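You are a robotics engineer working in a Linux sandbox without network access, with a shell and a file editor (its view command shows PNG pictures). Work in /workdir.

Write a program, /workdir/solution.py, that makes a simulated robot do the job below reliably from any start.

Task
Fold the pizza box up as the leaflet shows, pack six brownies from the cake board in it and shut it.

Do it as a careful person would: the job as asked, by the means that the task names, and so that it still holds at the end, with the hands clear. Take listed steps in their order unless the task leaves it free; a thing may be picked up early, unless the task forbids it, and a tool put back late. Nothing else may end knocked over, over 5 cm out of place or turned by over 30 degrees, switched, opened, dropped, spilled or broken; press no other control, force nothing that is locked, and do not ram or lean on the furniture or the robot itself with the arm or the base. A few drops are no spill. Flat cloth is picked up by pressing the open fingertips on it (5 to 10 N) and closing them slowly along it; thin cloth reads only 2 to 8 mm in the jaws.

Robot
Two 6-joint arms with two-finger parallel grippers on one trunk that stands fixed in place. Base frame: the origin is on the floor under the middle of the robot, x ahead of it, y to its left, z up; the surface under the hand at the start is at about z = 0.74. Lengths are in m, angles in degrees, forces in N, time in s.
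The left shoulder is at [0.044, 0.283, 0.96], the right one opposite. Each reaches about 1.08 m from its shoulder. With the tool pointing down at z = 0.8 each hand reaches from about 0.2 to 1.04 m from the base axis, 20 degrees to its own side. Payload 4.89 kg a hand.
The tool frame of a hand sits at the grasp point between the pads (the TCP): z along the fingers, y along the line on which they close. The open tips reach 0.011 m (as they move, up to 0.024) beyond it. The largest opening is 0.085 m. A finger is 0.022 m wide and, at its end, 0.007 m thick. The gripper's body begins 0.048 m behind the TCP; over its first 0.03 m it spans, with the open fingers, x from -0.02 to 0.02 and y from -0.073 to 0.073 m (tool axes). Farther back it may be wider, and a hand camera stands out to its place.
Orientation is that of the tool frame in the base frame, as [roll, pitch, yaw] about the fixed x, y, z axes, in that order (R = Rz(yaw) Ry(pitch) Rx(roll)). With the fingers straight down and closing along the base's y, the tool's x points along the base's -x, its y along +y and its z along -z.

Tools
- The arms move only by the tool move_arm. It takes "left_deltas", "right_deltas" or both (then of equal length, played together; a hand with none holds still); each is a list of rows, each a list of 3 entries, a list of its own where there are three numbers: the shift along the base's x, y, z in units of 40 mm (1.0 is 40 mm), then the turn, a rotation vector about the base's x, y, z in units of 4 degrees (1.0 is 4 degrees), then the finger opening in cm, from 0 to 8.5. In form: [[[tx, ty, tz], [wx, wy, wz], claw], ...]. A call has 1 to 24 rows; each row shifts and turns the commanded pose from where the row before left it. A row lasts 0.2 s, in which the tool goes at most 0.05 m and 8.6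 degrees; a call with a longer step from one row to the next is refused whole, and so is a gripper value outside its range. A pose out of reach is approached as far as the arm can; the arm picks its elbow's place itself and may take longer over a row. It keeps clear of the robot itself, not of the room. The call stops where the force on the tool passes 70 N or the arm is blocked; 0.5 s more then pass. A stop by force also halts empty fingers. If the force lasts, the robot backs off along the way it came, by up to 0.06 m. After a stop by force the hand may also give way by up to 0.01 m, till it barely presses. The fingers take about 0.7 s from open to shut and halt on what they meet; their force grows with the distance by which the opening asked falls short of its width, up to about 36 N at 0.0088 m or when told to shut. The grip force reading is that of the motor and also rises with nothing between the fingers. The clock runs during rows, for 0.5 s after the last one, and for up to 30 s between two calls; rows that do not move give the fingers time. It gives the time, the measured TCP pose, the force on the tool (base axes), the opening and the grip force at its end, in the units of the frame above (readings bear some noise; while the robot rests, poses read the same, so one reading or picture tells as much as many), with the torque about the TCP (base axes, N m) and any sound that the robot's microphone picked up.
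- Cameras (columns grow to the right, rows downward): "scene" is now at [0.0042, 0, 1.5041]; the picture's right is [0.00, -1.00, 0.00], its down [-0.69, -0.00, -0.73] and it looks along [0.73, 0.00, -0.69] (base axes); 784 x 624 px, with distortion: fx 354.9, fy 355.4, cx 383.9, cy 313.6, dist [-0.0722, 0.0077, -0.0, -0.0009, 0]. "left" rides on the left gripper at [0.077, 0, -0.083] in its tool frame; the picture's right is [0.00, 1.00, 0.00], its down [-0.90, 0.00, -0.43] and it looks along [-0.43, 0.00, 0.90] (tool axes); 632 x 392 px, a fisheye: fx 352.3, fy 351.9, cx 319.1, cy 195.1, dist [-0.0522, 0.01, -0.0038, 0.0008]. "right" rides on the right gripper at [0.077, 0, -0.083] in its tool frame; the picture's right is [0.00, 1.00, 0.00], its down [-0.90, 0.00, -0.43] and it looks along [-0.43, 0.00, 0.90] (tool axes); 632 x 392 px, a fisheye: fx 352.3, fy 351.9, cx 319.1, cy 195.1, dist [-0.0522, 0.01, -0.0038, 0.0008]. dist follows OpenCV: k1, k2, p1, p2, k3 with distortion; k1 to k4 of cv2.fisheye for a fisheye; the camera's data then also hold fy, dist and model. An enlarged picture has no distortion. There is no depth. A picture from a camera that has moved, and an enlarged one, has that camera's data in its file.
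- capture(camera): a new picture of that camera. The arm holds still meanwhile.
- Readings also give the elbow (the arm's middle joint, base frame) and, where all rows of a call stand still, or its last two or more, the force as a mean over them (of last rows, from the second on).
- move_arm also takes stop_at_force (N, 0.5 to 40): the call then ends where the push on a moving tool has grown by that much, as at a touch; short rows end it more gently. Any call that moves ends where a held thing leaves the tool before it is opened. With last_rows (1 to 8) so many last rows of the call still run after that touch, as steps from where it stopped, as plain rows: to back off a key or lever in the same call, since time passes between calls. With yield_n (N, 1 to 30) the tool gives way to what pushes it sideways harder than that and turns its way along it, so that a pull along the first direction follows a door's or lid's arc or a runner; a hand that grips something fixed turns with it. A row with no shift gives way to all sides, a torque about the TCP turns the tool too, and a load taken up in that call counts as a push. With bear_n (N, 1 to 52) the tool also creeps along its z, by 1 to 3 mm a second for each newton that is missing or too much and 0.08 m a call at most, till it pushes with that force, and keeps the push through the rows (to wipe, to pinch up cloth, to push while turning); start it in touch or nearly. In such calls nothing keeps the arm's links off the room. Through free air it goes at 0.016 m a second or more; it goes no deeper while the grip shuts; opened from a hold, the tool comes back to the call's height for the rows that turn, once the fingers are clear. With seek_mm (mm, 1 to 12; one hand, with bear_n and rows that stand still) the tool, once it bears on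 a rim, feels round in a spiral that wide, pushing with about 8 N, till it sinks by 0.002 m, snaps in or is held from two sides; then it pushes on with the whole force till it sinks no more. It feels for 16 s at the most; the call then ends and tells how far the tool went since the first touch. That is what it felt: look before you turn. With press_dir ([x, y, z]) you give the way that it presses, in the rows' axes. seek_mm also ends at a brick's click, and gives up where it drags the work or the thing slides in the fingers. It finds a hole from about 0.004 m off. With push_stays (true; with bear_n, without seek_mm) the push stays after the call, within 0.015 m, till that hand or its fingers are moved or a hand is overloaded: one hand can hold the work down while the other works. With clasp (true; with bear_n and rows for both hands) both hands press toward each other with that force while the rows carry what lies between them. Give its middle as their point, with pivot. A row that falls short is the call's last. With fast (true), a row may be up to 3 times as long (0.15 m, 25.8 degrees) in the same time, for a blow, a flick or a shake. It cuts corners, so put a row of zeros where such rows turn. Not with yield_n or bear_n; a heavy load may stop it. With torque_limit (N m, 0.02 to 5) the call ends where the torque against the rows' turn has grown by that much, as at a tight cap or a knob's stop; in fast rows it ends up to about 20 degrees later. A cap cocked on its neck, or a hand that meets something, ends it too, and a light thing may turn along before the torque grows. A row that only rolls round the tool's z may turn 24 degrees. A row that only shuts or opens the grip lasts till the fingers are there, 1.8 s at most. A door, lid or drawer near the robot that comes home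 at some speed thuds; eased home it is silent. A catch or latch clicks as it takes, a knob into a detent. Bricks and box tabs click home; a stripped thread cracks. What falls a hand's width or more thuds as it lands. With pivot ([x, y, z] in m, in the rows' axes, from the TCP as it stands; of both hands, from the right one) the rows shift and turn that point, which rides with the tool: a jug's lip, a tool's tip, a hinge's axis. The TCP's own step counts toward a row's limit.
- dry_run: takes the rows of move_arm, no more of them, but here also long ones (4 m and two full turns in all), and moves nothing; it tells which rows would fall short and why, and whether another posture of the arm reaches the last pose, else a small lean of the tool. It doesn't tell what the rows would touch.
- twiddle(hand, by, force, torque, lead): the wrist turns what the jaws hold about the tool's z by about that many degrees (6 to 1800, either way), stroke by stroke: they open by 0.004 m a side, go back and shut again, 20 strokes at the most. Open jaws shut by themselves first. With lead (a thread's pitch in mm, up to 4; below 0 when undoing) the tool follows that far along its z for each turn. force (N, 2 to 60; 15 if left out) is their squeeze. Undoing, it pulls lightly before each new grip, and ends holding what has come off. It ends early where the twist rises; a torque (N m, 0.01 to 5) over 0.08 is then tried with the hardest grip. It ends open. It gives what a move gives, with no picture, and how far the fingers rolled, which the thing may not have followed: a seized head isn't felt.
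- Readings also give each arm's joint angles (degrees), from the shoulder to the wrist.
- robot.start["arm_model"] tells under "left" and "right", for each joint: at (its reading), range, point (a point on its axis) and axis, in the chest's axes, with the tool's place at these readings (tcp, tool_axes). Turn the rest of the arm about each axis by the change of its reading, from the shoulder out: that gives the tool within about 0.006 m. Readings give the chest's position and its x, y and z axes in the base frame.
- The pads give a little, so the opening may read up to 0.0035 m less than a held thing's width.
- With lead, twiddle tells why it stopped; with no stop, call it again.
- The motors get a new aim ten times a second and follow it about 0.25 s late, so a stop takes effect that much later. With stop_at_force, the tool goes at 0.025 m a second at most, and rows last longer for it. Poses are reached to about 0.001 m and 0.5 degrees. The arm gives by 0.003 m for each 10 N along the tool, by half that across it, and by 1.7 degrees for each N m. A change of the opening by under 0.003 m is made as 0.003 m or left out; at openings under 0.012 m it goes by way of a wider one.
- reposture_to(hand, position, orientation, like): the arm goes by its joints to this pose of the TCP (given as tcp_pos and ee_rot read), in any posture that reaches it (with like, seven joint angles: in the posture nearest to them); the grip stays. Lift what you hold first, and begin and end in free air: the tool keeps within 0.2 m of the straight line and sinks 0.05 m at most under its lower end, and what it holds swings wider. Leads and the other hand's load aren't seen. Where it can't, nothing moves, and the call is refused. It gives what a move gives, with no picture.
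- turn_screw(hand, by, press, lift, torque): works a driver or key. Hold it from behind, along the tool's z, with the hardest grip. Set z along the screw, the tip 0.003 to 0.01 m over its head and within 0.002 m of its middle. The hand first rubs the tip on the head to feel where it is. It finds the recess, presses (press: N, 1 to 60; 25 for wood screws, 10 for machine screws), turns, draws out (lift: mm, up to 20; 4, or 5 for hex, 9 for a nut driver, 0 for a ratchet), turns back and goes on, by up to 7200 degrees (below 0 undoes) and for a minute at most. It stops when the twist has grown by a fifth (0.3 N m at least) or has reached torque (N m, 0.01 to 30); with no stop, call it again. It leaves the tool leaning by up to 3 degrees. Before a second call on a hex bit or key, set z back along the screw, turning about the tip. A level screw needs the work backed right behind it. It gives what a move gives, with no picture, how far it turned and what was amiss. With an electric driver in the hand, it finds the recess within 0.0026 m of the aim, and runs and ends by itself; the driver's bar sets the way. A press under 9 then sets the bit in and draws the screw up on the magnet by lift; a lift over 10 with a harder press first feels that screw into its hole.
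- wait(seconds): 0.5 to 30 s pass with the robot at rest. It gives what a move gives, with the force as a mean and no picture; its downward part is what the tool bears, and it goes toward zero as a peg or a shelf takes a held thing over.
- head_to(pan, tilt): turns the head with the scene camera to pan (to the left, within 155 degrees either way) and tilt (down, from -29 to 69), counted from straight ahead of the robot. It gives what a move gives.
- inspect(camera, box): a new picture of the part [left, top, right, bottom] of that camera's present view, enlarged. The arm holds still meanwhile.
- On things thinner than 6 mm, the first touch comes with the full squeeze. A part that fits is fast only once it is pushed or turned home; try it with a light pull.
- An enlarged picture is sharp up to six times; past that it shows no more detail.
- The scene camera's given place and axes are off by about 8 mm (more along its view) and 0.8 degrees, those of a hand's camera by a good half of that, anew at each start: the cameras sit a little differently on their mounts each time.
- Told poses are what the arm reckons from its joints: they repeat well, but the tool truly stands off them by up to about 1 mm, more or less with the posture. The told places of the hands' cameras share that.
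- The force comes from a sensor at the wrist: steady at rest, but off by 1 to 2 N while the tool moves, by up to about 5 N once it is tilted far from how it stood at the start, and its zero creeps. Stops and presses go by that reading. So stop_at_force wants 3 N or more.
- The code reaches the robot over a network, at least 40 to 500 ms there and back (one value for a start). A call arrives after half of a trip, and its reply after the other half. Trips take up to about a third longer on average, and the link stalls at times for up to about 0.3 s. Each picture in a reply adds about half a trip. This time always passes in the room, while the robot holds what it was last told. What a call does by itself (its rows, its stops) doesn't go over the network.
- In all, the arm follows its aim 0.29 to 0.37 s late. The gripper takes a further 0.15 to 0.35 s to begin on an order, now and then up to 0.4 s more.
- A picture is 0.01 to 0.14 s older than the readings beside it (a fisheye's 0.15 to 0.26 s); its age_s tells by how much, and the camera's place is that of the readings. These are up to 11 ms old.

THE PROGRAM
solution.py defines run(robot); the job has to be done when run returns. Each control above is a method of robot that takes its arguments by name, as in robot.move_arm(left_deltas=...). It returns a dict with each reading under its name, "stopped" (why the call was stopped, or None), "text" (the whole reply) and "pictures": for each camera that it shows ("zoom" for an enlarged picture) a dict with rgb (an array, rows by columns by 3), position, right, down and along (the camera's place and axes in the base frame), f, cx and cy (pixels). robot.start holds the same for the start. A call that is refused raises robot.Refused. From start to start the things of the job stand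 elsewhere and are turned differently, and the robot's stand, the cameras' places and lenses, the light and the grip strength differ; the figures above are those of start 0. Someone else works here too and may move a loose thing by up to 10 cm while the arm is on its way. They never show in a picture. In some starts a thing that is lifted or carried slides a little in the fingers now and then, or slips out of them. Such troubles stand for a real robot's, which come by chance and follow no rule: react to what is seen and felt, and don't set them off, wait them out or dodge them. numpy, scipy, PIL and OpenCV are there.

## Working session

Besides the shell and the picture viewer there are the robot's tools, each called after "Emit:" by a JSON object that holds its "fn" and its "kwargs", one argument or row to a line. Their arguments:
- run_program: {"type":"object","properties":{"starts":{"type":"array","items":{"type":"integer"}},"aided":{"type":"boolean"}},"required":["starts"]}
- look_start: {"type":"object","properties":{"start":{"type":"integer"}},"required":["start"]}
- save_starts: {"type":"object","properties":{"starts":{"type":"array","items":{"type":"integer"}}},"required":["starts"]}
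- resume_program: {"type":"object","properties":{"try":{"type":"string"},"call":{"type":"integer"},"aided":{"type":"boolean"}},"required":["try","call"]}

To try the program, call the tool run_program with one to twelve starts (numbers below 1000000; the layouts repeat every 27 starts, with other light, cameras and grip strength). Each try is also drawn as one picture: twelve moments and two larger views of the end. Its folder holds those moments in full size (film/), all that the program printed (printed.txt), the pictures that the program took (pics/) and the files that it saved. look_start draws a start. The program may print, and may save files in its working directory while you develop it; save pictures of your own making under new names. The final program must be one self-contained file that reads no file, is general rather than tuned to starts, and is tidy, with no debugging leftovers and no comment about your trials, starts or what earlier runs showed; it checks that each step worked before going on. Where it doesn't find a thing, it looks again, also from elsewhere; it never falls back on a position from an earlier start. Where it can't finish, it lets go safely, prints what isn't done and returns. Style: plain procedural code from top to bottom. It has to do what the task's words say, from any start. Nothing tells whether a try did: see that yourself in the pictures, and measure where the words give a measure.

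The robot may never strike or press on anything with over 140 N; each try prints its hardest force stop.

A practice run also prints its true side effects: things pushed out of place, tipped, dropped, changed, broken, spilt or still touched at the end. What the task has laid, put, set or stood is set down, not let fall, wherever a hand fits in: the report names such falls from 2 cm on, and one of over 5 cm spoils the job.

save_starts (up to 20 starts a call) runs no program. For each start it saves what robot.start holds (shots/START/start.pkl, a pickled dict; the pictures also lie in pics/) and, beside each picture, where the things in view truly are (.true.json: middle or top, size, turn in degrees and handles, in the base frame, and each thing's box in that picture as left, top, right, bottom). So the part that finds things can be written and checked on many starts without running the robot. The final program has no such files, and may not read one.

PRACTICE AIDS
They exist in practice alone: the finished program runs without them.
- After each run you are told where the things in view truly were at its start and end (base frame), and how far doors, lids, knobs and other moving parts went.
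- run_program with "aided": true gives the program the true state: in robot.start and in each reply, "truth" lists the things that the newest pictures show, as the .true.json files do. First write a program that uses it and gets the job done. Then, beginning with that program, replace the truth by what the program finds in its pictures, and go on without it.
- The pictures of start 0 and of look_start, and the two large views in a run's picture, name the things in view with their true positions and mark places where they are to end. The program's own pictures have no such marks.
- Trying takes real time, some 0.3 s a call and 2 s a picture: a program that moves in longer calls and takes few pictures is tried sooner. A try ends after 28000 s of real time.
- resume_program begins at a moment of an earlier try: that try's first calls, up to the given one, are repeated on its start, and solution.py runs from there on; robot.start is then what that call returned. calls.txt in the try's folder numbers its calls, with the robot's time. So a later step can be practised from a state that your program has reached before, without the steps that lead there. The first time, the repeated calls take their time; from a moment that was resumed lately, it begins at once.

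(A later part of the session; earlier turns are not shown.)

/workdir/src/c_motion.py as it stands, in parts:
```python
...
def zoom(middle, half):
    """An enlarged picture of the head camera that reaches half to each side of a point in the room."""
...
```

```bash
cd /workdir && sed -E 's/ +/ /g; s/\[ /[/g; s/ \]/]/g' runs/054*/log.txt | grep -vE "hover|park|clear_hands" | cut -c1-130 | head -50; python3 - <<'E'
import glob,cv2,numpy as np
Z=sorted(glob.glob('/workdir/runs/054*/pics/*zoom.png')); print(len(Z))
ims=[cv2.imread(Z[i])[60:420,100:700] for i in np.linspace(0,len(Z)-1,6).astype(int)]
cv2.imwrite('/workdir/o.jpg',np.vstack([np.hstack(ims[:3]),np.hstack(ims[3:])]))
E
```

```text
 m 26 free_blank:728/pin r[-59.5 61.1 39.4] F[-0.8 -1.7 0.7] w0.0 rlw=3 box(0.1 0.0 0.1)
 m 27 free_blank:728/pin r[-59.7 61.1 26.5] F[-0.3 -1. 2.3] w0.0 STOP 10 (right hand): the force on the tool changed by as mu rlw=
 m 28 free_blank:728/pin r[-59.8 60.6 24.1] F[-8.5 -9.3 48.1] w0.0 rbe=2 rlw=3 box(0.1 0.0 0.1)
 LOOK 29 free_blank:728/pin ok box(0.5 0.0 0.4) q252 | true rbe=2 rlw=3
 m 30 free_blank:729 l[82. 178.2 31.7] F[0.1 -0.4 1.7] w0.0 rbe=2 rlw=3 box(0.5 0.0 0.4)
 m 32 free_blank:732 l[131.7 172.4 33.] F[-37.5 -14.1 8.1] w0.0 OFF12 rlw=2 box(10.5 0.8 -3.6)
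 m 33 free_blank:732 l[132. 172.3 33.] F[-37.1 -14.6 8.6] w0.0 OFF11 rlw=2 box(10.5 0.8 -3.6)
 m 34 free_blank:732 l[132.3 171.9 33.] F[-36.4 -14.9 8.2] w0.0 OFF11 rlw=2 box(10.5 0.8 -3.6)
 m 35 free_blank:732 l[132.5 171.8 33.] F[-36.2 -14.9 8.4] w0.0 OFF11 rlw=2 box(11.5 0.9 -3.6)
 m 36 free_blank:735/shift l[93.2 177.8 61.8] F[1. -0.3 1.2] w0.0 rlw=2 box(10.5 0.8 -3.6)
 LOOK 40 free_blank:737/look ok box(0.2 0.4 0.3) q326 | true 
FAIL 2 free_blank () 0 call 41 the leaflet stands on the flat box | box(0.2 0.4 -0.7)
 m 47 free_blank:728/pin r[-58.8 60. 40.5] F[-1. -1. 0.7] w0.0 rlw=2 box(-0.4 0.8 -0.8)
 m 48 free_blank:728/pin r[-58.5 60.3 26.5] F[-0.5 -0.6 1.9] w0.0 STOP 10 (right hand): the force on the tool changed by as mu rlw
 m 49 free_blank:728/pin r[-59.2 59.7 24.5] F[-6.9 -12.8 47.] w0.0 rlw=2 box(-1.5 1.6 -0.8)
 LOOK 50 free_blank:728/pin ok box(-0.4 0.3 -0.1) q261 | true rlw=2
 m 51 free_blank:729 l[86.5 233.2 32.7] F[0.7 -0.9 1.4] w0.0 rlw=2 box(0.5 0.4 -0.1)
 m 53 free_blank:732 l[146.7 234. 32.7] F[0.5 -0.2 1.3] w0.0 rlw=2 box(0.5 0.4 -0.1)
 LOOK 54 free_blank:733/look ok box(0.6 0.4 -0.0) q225 | true rlw=2
 m 55 free_blank:735/shift l[96.5 233.9 62.7] F[0.6 -0.2 1.1] w0.0 rlw=2 box(0.6 0.4 -0.0)
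 LOOK 59 free_blank:737/look ok box(-0.4 0.2 0.0) q338 | true 
FAIL 2 free_blank () 1 call 60 the leaflet stands on the flat box | box(-0.4 0.2 0.0)
 m 66 free_blank:728/pin r[-60. 58.4 39.3] F[-0.6 -1. 0.3] w0.0 rlw=2 box(-0.2 0.0 0.0)
 m 67 free_blank:728/pin r[-60. 58.8 26.4] F[-0.3 -0.8 1.6] w0.0 STOP 10 (right hand): the force on the tool changed by as mu rlw=
 m 68 free_blank:728/pin r[-60.2 58.3 23.9] F[-7.1 -10.2 47.2] w0.0 rlw=2 box(-0.2 0.0 0.0)
 LOOK 69 free_blank:728/pin ok box(0.0 -0.0 0.2) q257 | true rlw=2
 m 70 free_blank:729 l[91.7 180.8 32.1] F[0.9 -0.5 1.8] w0.0 rlw=2 box(0.0 -0.0 0.2)
 m 72 free_blank:732 l[141.7 175.2 34.3] F[-40.7 -16.2 11.4] w0.0 OFF11 box(22.3 6.0 -4.8)
 m 73 free_blank:732 l[142. 175.1 34.3] F[-39.9 -15.9 11.5] w0.0 OFF10 rlw=2 box(22.3 6.0 -4.8)
 m 74 free_blank:732 l[142.2 175.3 34.3] F[-38.8 -15.9 11.3] w0.0 OFF10 rlw=2 box(22.3 6.0 -4.8)
 m 75 free_blank:732 l[142.4 175.3 34.3] F[-38.1 -15.9 11.] w0.0 OFF10 rlw=2 box(22.3 6.0 -4.8)
 m 76 free_blank:735/shift l[102.6 181.6 61.8] F[1.1 -0.5 0.7] w0.0 rlw=2 box(22.3 6.0 -4.8)
 LOOK 80 free_blank:737/look ok box(-0.1 -0.2 -0.1) q314 | true 
FAIL 2 free_blank () 2 call 81 the leaflet stands on the flat box | box(-0.1 -0.2 -0.1)
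 m 87 free_blank:728/pin r[-59.5 60.2 39.9] F[-0.7 -0.8 0.5] w0.0 box(0.1 -0.1 -0.0)
 m 88 free_blank:728/pin r[-59.8 59.8 26.8] F[-0.3 -0.9 1.4] w0.0 STOP 10 (right hand): the force on the tool changed by as mu box
 m 89 free_blank:728/pin r[-60.1 59.5 24.] F[-7.1 -11.9 46.2] w0.0 rlw=2 box(0.1 -0.1 -0.0)
 LOOK 90 free_blank:728/pin ok box(0.1 -0.6 0.2) q263 | true rlw=2
 m 91 free_blank:729 l[95.3 181.9 31.6] F[1. -0.9 1.] w0.0 rlw=2 box(0.1 -0.6 0.2)
 m 93 free_blank:732 l[145.4 176.5 34.5] F[-38.9 -14.4 10.8] w0.0 OFF10 box(25.9 7.4 -5.8)
 m 94 free_blank:732 l[145.8 176.5 34.5] F[-38.3 -14.4 10.8] w0.0 OFF10 box(26.9 7.7 -5.8)
 m 95 free_blank:732 l[145.9 176.5 34.5] F[-36.7 -14.5 10.6] w0.0 OFF10 box(26.9 7.7 -5.8)
 m 96 free_blank:732 l[146.1 176.4 34.4] F[-36.5 -14.8 10.5] w0.0 OFF10 box(26.9 7.7 -5.8)
 m 97 free_blank:735/shift l[105.4 180.9 60.6] F[1.2 -0.7 1.] w0.0 box(26.9 7.7 -5.8)
 LOOK 101 free_blank:737/look ok box(0.6 -0.3 0.3) q319 | true 
FAIL 2 free_blank () 3 call 102 the leaflet stands on the flat box | box(0.6 -0.3 0.3)
STEP 2 free_blank () call 103 t177 (0.800 0.219 -20.3) box(0.6 -0.3 0.3) 
END [([-5, -380, 20], 0), ([39, -276, 20], 0), ([68, -348, 20], 0), ([142, -318, 20], 0), ([-35, -308, 20], 0), ([113, -246, 20], 
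22
```

View /workdir/o.jpg

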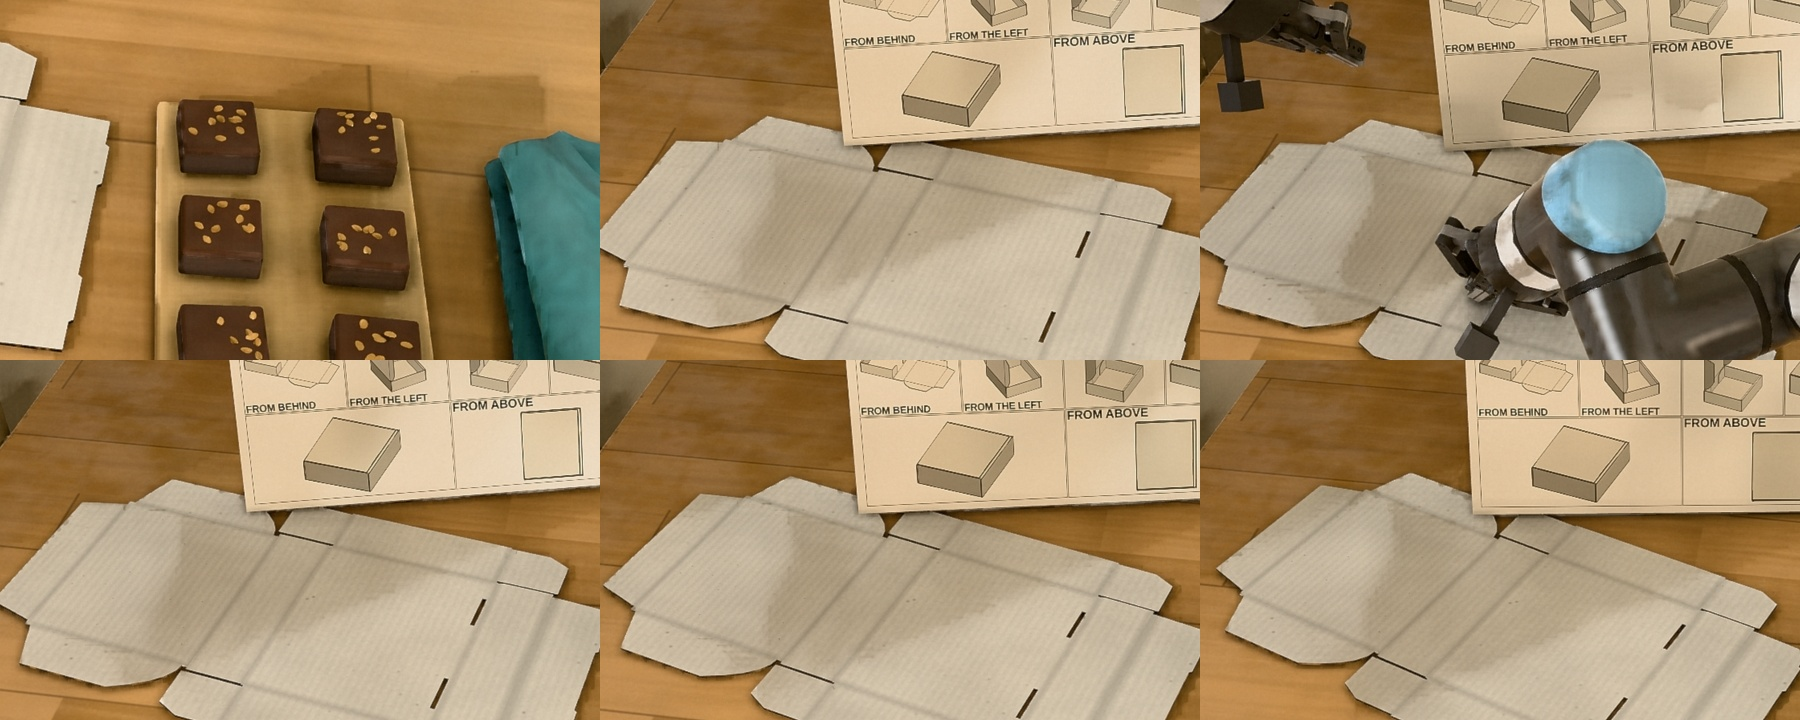

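```bash
cd /workdir && ls && wc -l src/*.py
```

```text
all0.png
all1.png
all2.png
dev
g
keep
l
leaf.png
o.jpg
o.png
pics
runs
s
shots
solution.py
src
start0
  163 src/a_model.py
  242 src/b_vision.py
  298 src/c_motion.py
  255 src/d_tray.py
  441 src/e_lid.py
 1399 total
roll jam = friction self-lock of inner wall on ear tips when sides <=80 -> push sides in after the front wall is up. Pry pass A ~50% at 12-15N (better at >=17); lift_front needs >=10N measured.
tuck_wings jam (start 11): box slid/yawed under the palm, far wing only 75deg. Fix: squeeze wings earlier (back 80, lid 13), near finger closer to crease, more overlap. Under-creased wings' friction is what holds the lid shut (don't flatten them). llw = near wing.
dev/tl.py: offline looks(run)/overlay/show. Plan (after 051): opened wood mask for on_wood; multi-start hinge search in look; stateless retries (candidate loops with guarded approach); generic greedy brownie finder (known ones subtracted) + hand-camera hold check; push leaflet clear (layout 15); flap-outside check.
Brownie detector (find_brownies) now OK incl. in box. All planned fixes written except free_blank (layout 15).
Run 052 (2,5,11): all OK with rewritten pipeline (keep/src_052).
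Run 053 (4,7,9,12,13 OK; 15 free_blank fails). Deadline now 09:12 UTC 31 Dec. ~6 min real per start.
```

```bash
cd /workdir && cat src/a_model.py
```

```text
"""Fold the pizza box, pack six brownies into it and shut it.

Box frame: the origin is on the table under the middle of the box's floor, X runs
across the box away from the robot, Y from the front wall to the lid, Z up.
Lengths are in m, angles in degrees, finger openings in cm.
"""
from contextlib import suppress
from itertools import product
from types import SimpleNamespace

import cv2
import numpy as np
from scipy.optimize import least_squares
from scipy.spatial.transform import Rotation

EX, EY, EZ = np.eye(3)
TABLE = 0.74
CARD = 0.002
HALF_X, HALF_Y = 0.0964, 0.0856     # half size of the box's floor
WALL = 0.0526                       # height of the walls
WALL_TOP = 0.0057                   # strip between the front wall and the inner wall
INNER_X = 0.0922                    # half width of the inner wall
EAR_Y = 0.0827                      # creases of the ears
LID, WING_X = 0.1623, 0.092         # length and half width of the lid
BROWNIE, BROWNIE_HEIGHT, BOARD = 0.044, 0.02, 0.01
TIP = 0.0242                        # from the TCP to the end of the shut fingers
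FINGER = 0.011                      # half width of a finger
GRIP_TIP = 0.0202                   # from the TCP to the fingertips when they hold a brownie
# Place of each brownie on the floor, and the Y at which it is lowered before it goes there.
SLOTS = [(x, y, lowered) for y, lowered in ((0.054, 0.045), (0.006, -0.006), (-0.043, -0.047)) for x in (0.033, -0.033)]
HANDS = ('left', 'right')
RIGHT_BASE = (0.06, -0.42)
PARKED = {'left': (0.55, 0.55, 1.05), 'right': (0.55, -0.5, 1.05)}

S = SimpleNamespace()


class Failed(Exception):
    """A step did not work."""


class Slipped(Failed):
    """The gripper reports that what it held has left it."""


# ---------------------------------------------------------------- geometry

def unit(v):
    v = np.asarray(v, float)
    return v / np.linalg.norm(v)


def sin(deg):
    return np.sin(np.radians(deg))


def cos(deg):
    return np.cos(np.radians(deg))


def rot(axis, deg):
    x, y, z = unit(axis)
    k = np.array([[0, -z, y], [z, 0, -x], [-y, x, 0]])
    return np.eye(3) + sin(deg) * k + (1 - cos(deg)) * k @ k


def across(deg):
    """The direction that lies deg above +Y."""
    return np.array([0, cos(deg), sin(deg)])


def tilted(point, deg):
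    """Where a point of the box goes when the box is tipped on its lower front edge."""
    edge = np.array([0, -HALF_Y - CARD / 2, 0])
    return edge + rot(EX, deg) @ (point - edge)


def tool(z, y):
    """Tool axes with the fingers along z and the jaws closing as near to y as they can."""
    z = unit(z)
    y = unit(y - z * (y @ z))
    return np.column_stack([np.cross(y, z), y, z])


def down(yaw=0, toward=(0, 1), lean=0):
    """Fingers down and turned by yaw, then the wrist leant toward a level direction."""
    return rot(np.cross(EZ, [*toward, 0]), lean) @ rot(EZ, yaw) @ tool(-EZ, EY)


def mirrored(half):
    return half + [(-x, y) for x, y in half[::-1]]


def make_panels():
    """name: (parent, point on the crease, direction away from it, outline on the flat blank)"""
    top = HALF_Y + WALL
    inner = top + WALL_TOP
    end = top + LID
    rim = HALF_X + WALL
    panels = {
        'floor': (None, None, None, mirrored([(HALF_X, -HALF_Y), (HALF_X, HALF_Y)])),
        'front': ('floor', (0, -HALF_Y), (0, -1), mirrored([(HALF_X, -top), (HALF_X, -HALF_Y)])),
        'top': ('front', (0, -top), (0, -1), mirrored([(0.0933, -inner), (0.0933, -top)])),
        'inner': ('top', (0, -inner), (0, -1), mirrored([(INNER_X, -0.195), (INNER_X, -inner)])),
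        'back': ('floor', (0, HALF_Y), (0, 1), mirrored([(HALF_X, HALF_Y), (HALF_X, top)])),
        'lid': ('back', (0, top), (0, 1), mirrored([(WING_X, top), (WING_X, end)])),
        'flap': ('lid', (0, end), (0, 1), mirrored([(0.0874, end), (0.0774, 0.346)])),
    }
    wing = [(0, 5.5), (9.5, 8.5), (18.5, 13.7), (26.7, 23), (33, 31.5), (45.5, 54.3), (45.5, 139), (0, 159)]
    ear = [(0.0985, EAR_Y), (0.1474, EAR_Y), (0.1474, 0.127), (0.133, 0.142), (0.0985, 0.142)]
    for s in (-1, 1):
        side = [(HALF_X, -EAR_Y), (rim, -EAR_Y), (rim, EAR_Y), (HALF_X, EAR_Y)]
        panels['side', s] = ('floor', (s * HALF_X, 0), (s, 0), [(s * x, y) for x, y in side])
        panels['wing', s] = ('lid', (s * WING_X, 0), (s, 0),
                             [(s * (WING_X + t / 1000), top + y / 1000) for t, y in wing])
        for e in (-1, 1):
            panels['ear', s, e] = (('side', s), (0, e * EAR_Y), (0, e), [(s * x, e * y) for x, y in ear])
    return panels


def rim_points(outline, gap=0.004):
    """Points along a flat outline and the outward direction at each."""
    corners = np.array([(x, y, 0) for x, y in outline], float)
    points, outward = [], []
    for a, b in zip(corners, np.roll(corners, -1, 0)):
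        n = max(1, int(np.linalg.norm(b - a) / gap))
        out = unit(np.cross(b - a, EZ))
        out *= np.sign(out @ (a - corners.mean(0)))
        points += [a + (b - a) * (i + 0.5) / n for i in range(n)]
        outward += [out] * n
    return np.array(points), np.array(outward)


PANELS = make_panels()
RIMS = {name: rim_points(panel[3]) for name, panel in PANELS.items()}
HINGES = [name for name in PANELS if name != 'floor']


def panel_frames(box):
    """For each panel the turn and shift that take it from the flat blank into the room."""
    turn = rot(EZ, box['yaw'])
    floor = turn @ tilted(CARD / 2 * EZ, box['tilt']) + [box['x'], box['y'], TABLE]
    frames = {'floor': (turn @ rot(EX, box['tilt']), floor)}
    for name in HINGES:
        parent, point, away, _ = PANELS[name]
        turn, shift = frames[parent]
        fold = rot((away[1], -away[0], 0), box[name])
        point = np.array([*point, 0])
        frames[name] = (turn @ fold, shift + turn @ (point - fold @ point))
    return frames


def block(middle, yaw):
    """Points on the bevelled corners of a brownie."""
    corners = np.array(list(product((-0.5, 0.5), repeat=3)))
    size = np.array([BROWNIE, BROWNIE, BROWNIE_HEIGHT])
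    return np.vstack([corners * (size - 0.005 * (1 - axis)) for axis in np.eye(3)]) @ rot(EZ, yaw).T + middle


def outline(box):
    """The corners of all panels, in the room."""
    return np.array([turn @ (x, y, 0) + shift
                     for name, (turn, shift) in panel_frames(box).items() for x, y in PANELS[name][3]])
```

```bash
cd /workdir && cat src/b_vision.py
```

```text
# ---------------------------------------------------------------- vision

def camera_frame(pic, state):
    """Place and axes of a picture's camera, corrected for how it sits on its mount."""
    error = np.array([state[pic['camera'], i] for i in range(6)])
    axes = np.array([pic['right'], pic['down'], pic['along']], float)
    turn = Rotation.from_rotvec(error[3:], degrees=True).as_matrix()
    return pic['position'] + error[:3] @ axes, turn @ axes


def project(pic, state, points):
    place, axes = camera_frame(pic, state)
    x, y, z = np.moveaxis((np.asarray(points) - place) @ axes.T, -1, 0)
    if pic.get('model') == 'fisheye':
        r = np.hypot(x, y) + 1e-9
        t = np.arctan2(r, z)
        scale = t * np.polyval([*pic['dist'][::-1], 1], t * t) / r
        a, b = x * scale, y * scale
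    else:
        a, b = x / np.maximum(z, 1e-3), y / np.maximum(z, 1e-3)
        if 'dist' in pic:
            k1, k2, p1, p2, k3 = pic['dist']
            r2 = a * a + b * b
            scale = np.polyval([k3, k2, k1, 1], r2)
            a, b = (a * scale + 2 * p1 * a * b + p2 * (r2 + 2 * a * a),
                    b * scale + 2 * p2 * a * b + p1 * (r2 + 2 * b * b))
    return np.stack([pic['f'] * a + pic['cx'], pic.get('fy', pic['f']) * b + pic['cy']], -1)


def sample(image, uv):
    uv = uv.astype(np.float32)
    return cv2.remap(image, uv[..., 0], uv[..., 1], cv2.INTER_LINEAR)


def opened(mask, size):
    return cv2.morphologyEx(mask, cv2.MORPH_OPEN, np.ones((size, size), np.uint8))


def rim_of(mask, width):
    return cv2.dilate(mask, np.ones((2 * width + 1,) * 2, np.uint8)) - mask


def prepared(pic, camera):
    """Adds to a picture which pixels look like card, like wood and like the bare table."""
    pic = dict(pic, camera=camera, position=np.array(pic['position']))
    red, _, blue = cv2.split(cv2.GaussianBlur(pic['rgb'].astype(np.float32), (0, 0), 0.8))
    level = np.median(red) + 1
    pic['whiteness'] = (blue - 0.55 * red) / level
    pic['card'] = ((blue > 0.62 * red) & (blue < 1.25 * red) & (red > 0.4 * level)).astype(np.float32)
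    pic['wood'] = ((blue < 0.56 * red) & (red > 0.35 * level)).astype(np.float32)
    pic['bare'] = opened(pic['wood'] * (red > 0.55 * level), 3 + 2 * int(pic['f'] / 600))
    return pic


def level_view(pic, state, middle, half, cell):
    """A square grid on the level plane through middle, with its rows along x.

    Returns each cell's place and pixel, and a function that tells in which cells points appear.
    """
    eye, _ = camera_frame(pic, state)
    steps = np.arange(-half, half, cell)
    grid = np.stack([*np.meshgrid(steps, steps, indexing='ij'), np.zeros((len(steps),) * 2)], -1) + middle

    def to_cells(points):
        seen = eye + (points - eye) * (middle[2] - eye[2]) / (points[:, 2:] - eye[2])
        return ((seen - grid[0, 0]) / cell)[:, 1::-1]

    return grid, project(pic, state, grid), to_cells


def silhouette(frames, to_pixels, shape):
    mask = np.zeros(shape, np.uint8)
    for name, (turn, shift) in frames.items():
        corners = np.array([(x, y, 0) for x, y in PANELS[name][3]])
        steps = np.linspace(0, 1, 4, endpoint=False)[:, None]
        dense = corners[:, None] + steps * (np.roll(corners, -1, 0) - corners)[:, None]
        uv = to_pixels(dense.reshape(-1, 3) @ turn.T + shift)
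        cv2.fillPoly(mask, [np.round(uv * 8).astype(np.int32)], 1, shift=3)
    return mask


def find_edges(pic, state, reach):
    """Looks across the box's expected silhouette for the edge between card and wood.

    Returns per panel the points of its outline whose edge was found, the direction of the
    search and the edge's place along it; and the share of the outline that lies on wood.
    """
    frames = panel_frames(state)
    place, _ = camera_frame(pic, state)
    height, width = pic['card'].shape
    mask = silhouette(frames, lambda p: project(pic, state, p), (height, width))
    mask = mask.astype(np.float32)
    found, on_wood = {}, []
    for name, (turn, shift) in frames.items():
        points, outward = RIMS[name]
        facing = np.sign(turn[:, 2] @ (place - shift - turn @ points.mean(0)))
        points = points + facing * CARD / 2 * EZ
        room = points @ turn.T + shift
        uv = project(pic, state, room)
        along = project(pic, state, room + 0.001 * np.cross(outward, EZ) @ turn.T) - uv
        out = project(pic, state, room + 0.001 * outward @ turn.T) - uv
        normal = along[:, ::-1] * [1, -1] / (np.linalg.norm(along, axis=1)[:, None] + 1e-9)
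        normal *= np.sign((normal * out).sum(1))[:, None]
        per_mm = 0.001 * pic['f'] / np.linalg.norm(room.mean(0) - place)
        near = max(3.0, 2.5 * per_mm)
        probe = sample(mask, uv[:, None] + normal[:, None] * np.array([-1, 1, 2])[:, None] * near)
        keep = (probe[:, 0] > 0.5) & (probe[:, 1:].max(1) < 0.5)
        keep &= ((uv > 6) & (uv < [width - 6, height - 6])).all(1)
        if not keep.any():
            continue
        points, uv, normal = points[keep], uv[keep], normal[keep]
        on_wood += list(sample(pic['bare'], (uv - normal * near)[:, None])[:, 0])
        span = max(2.0, reach * 1000 * per_mm) + near
        offsets = np.arange(-span, span, 0.5)
        line = uv[:, None] + normal[:, None] * offsets[:, None]
        white, card, wood = (sample(pic[key], line) for key in ('whiteness', 'card', 'wood'))
        k = int(near * 2)
        drop = (white[:, k - 3:-k - 3] - white[:, k + 3:-k + 3]) * (card[:, :-2 * k] * wood[:, 2 * k:] > 0.5)
        best = np.clip(drop.argmax(1), 1, drop.shape[1] - 2)
        before, peak, after = (drop[np.arange(len(best)), best + i] for i in (-1, 0, 1))
        good = (peak > 0.1) & (before > 0) & (after > 0) & (peak >= np.maximum(before, after))
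        edge = offsets[k + best] + 0.25 * (after - before) / (2 * peak - before - after + 1e-9)
        found[name] = (points[good], normal[good], ((normal * uv).sum(1) + edge)[good], per_mm)
    return found, np.mean(on_wood) if on_wood else 1.0


def fit(pics, state, spread, reaches=(0.012, 0.005, 0.002)):
    """Adjusts the entries of state named in spread (with their prior spreads) to the pictures.

    Returns the new state and how many points of the outline match, or 0 if it doesn't fit.
    """
    keys, widths = list(spread), np.array(list(spread.values()))
    prior = np.array([state[key] for key in keys])

    def at(steps):
        return {**state, **dict(zip(keys, prior + steps * widths))}

    def misses(steps, edges):
        trial = at(steps)
        frames = panel_frames(trial)
        result = [np.zeros(0)]
        for pic, (found, _) in zip(pics, edges):
            if not any(len(entry[0]) for entry in found.values()):
                continue
            room = np.vstack([found[n][0] @ frames[n][0].T + frames[n][1] for n in found])
            normal, place = (np.concatenate([entry[i] for entry in found.values()]) for i in (1, 2))
            per_mm = np.mean([entry[3] for entry in found.values()])
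            result.append(((project(pic, trial, room) * normal).sum(1) - place) / per_mm)
        return np.concatenate(result)

    steps = np.zeros(len(keys))
    for reach in reaches:
        edges = [find_edges(pic, at(steps), reach) for pic in pics]
        soft = max(0.4, 200 * reach)
        steps = least_squares(lambda x: np.r_[soft * np.arcsinh(misses(x, edges) / soft), 2 * x], steps).x
    close = np.abs(misses(steps, edges)) < 1.2
    matches = close.sum() > 25 * len(pics) and close.mean() > 0.6 and max(e[1] for e in edges) < 0.12
    return at(steps), close.sum() * matches


def cover(pic, state):
    """How much card the box's silhouette covers, less a penalty for bare table."""
    inside = silhouette(panel_frames(state), lambda p: project(pic, state, p), pic['card'].shape) > 0
    return pic['card'][inside].sum() - 2 * pic['bare'][inside].sum()


def search(pic, states, yaws):
    """Of these ways to be folded and turned, the one and its place on the table that explain the picture best."""
    middle, half, cell = np.array([0.8, 0.2, TABLE]), 0.8, 0.004
    grid, uv, to_cells = level_view(pic, states[0], middle, half, cell)
    margin = 100
    card, bare = (np.pad(sample(pic[key], uv), margin) for key in ('card', 'bare'))
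    best = (-np.inf, None)
    for state, yaw in product(states, yaws):
        origin = to_cells(np.array([[state['x'], state['y'], TABLE]])) - margin
        mask = silhouette(panel_frames({**state, 'yaw': yaw}), lambda p: to_cells(p) - origin, (2 * margin + 1,) * 2)
        inside, around = (np.float32(part / part.sum()) for part in (mask, rim_of(mask, 4)))
        scores = cv2.matchTemplate(card - 2 * bare, inside, cv2.TM_CCORR) + cv2.matchTemplate(bare, around, cv2.TM_CCORR)
        _, score, _, (j, i) = cv2.minMaxLoc(scores)
        if score > best[0]:
            best = (score, {**state, 'x': grid[i, j, 0], 'y': grid[i, j, 1], 'yaw': yaw})
    return best[1]


def tints(pic):
    """Per pixel: is it dark and reddish like cake, and how green is it beside the table's wood?"""
    rgb = cv2.GaussianBlur(pic['rgb'].astype(np.float32), (0, 0), 1.0) + 1
    red, green, _ = cv2.split(rgb / np.median(rgb[pic['bare'] > 0], 0))
    cake = (green < 0.53) & (green < 1.12 * red) | (green < 0.62) & (green < 0.92 * red)
    return cake.astype(np.float32), green / red


def shape_of(points, size):
    """A mask of the hull of points given in pixels."""
    mask = np.zeros(size, np.uint8)
    cv2.fillPoly(mask, [cv2.convexHull(np.round(points * 8).astype(np.int32))], 1, shift=3)
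    return mask


def fit_brownie(evidence, grid, to_cells, cell):
    """The cell near this one, and the turn, at which a brownie's silhouette has most cake inside and least around."""
    reach, margin = 25, 55
    size = 2 * (reach + margin) + 1
    window = np.pad(evidence, reach + margin)[cell[0]:cell[0] + size, cell[1]:cell[1] + size]
    best = (-np.inf,)
    for yaw in range(-45, 45, 2):
        mask = shape_of(to_cells(block(grid[cell], yaw)) - cell[::-1] + margin, (2 * margin + 1,) * 2)
        scores = cv2.matchTemplate(window, (mask - 0.8 * rim_of(mask, 4)).astype(np.float32), cv2.TM_CCORR)
        _, score, _, (j, i) = cv2.minMaxLoc(scores / mask.sum())
        best = max(best, (score, yaw, i, j))
    _, yaw, i, j = best
    return tuple(np.clip(np.add(cell, (i, j)) - reach, 0, len(grid) - 1)), yaw


def find_brownies(pic, state, middle, half):
    """Middle of the underside and turn of each brownie that is within half of middle."""
    eye, _ = camera_frame(pic, state)
    up = BROWNIE_HEIGHT / 2 * EZ
    grid, uv, to_cells = level_view(pic, state, np.array([*middle[:2], TABLE + BOARD]) + up, half, 0.001)
    cake, greenness, bare, card = (sample(image, uv) for image in (*tints(pic), pic['bare'], pic['card']))
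    evidence = 2 * cake - 1
    untried = np.uint8((cv2.blur(bare + card, (120, 120)) > 0.2) & (cv2.blur(np.float32(greenness < 0.92), (40, 40)) > 0.4))
    brownies = []
    while True:
        _, share, _, (j, i) = cv2.minMaxLoc(cv2.blur(np.maximum(evidence, 0), (40, 40)) * untried)
        if share < 0.6:
            return brownies
        cv2.circle(untried, (j, i), 20, 0, -1)
        cell, yaw = fit_brownie(evidence, grid, to_cells, (i, j))
        mask = shape_of(to_cells(block(grid[cell], yaw)), cake.shape)
        around = rim_of(mask, 9) > rim_of(mask, 4)
        in_box = (np.abs((grid[cell] - [state['x'], state['y'], 0]) @ rot(EZ, state['yaw']))[:2] < (HALF_X, HALF_Y)).all()
        whole = cake[mask > 0].mean() > 0.75 and (evidence[mask > 0] > 0).mean() > 0.5
        near = around & ((grid - grid[cell])[..., :2] @ (eye - grid[cell])[:2] > 0)
        on_table = bare[around].mean() > 0.4 and (bare + cake)[near].mean() > 0.7 and bare[near].mean() > 0.2
        if whole and np.median(greenness[mask > 0]) < 0.92 and (in_box or on_table):
            on_board = on_table and np.median(greenness[near & (bare > 0)]) > 1.025
            level = TABLE + (CARD if in_box else BOARD * on_board) + up[2]
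            brownies.append((eye + (grid[cell] - eye) * (level - eye[2]) / (grid[cell][2] - eye[2]) - up, yaw))
            evidence[mask > 0] = 0
```

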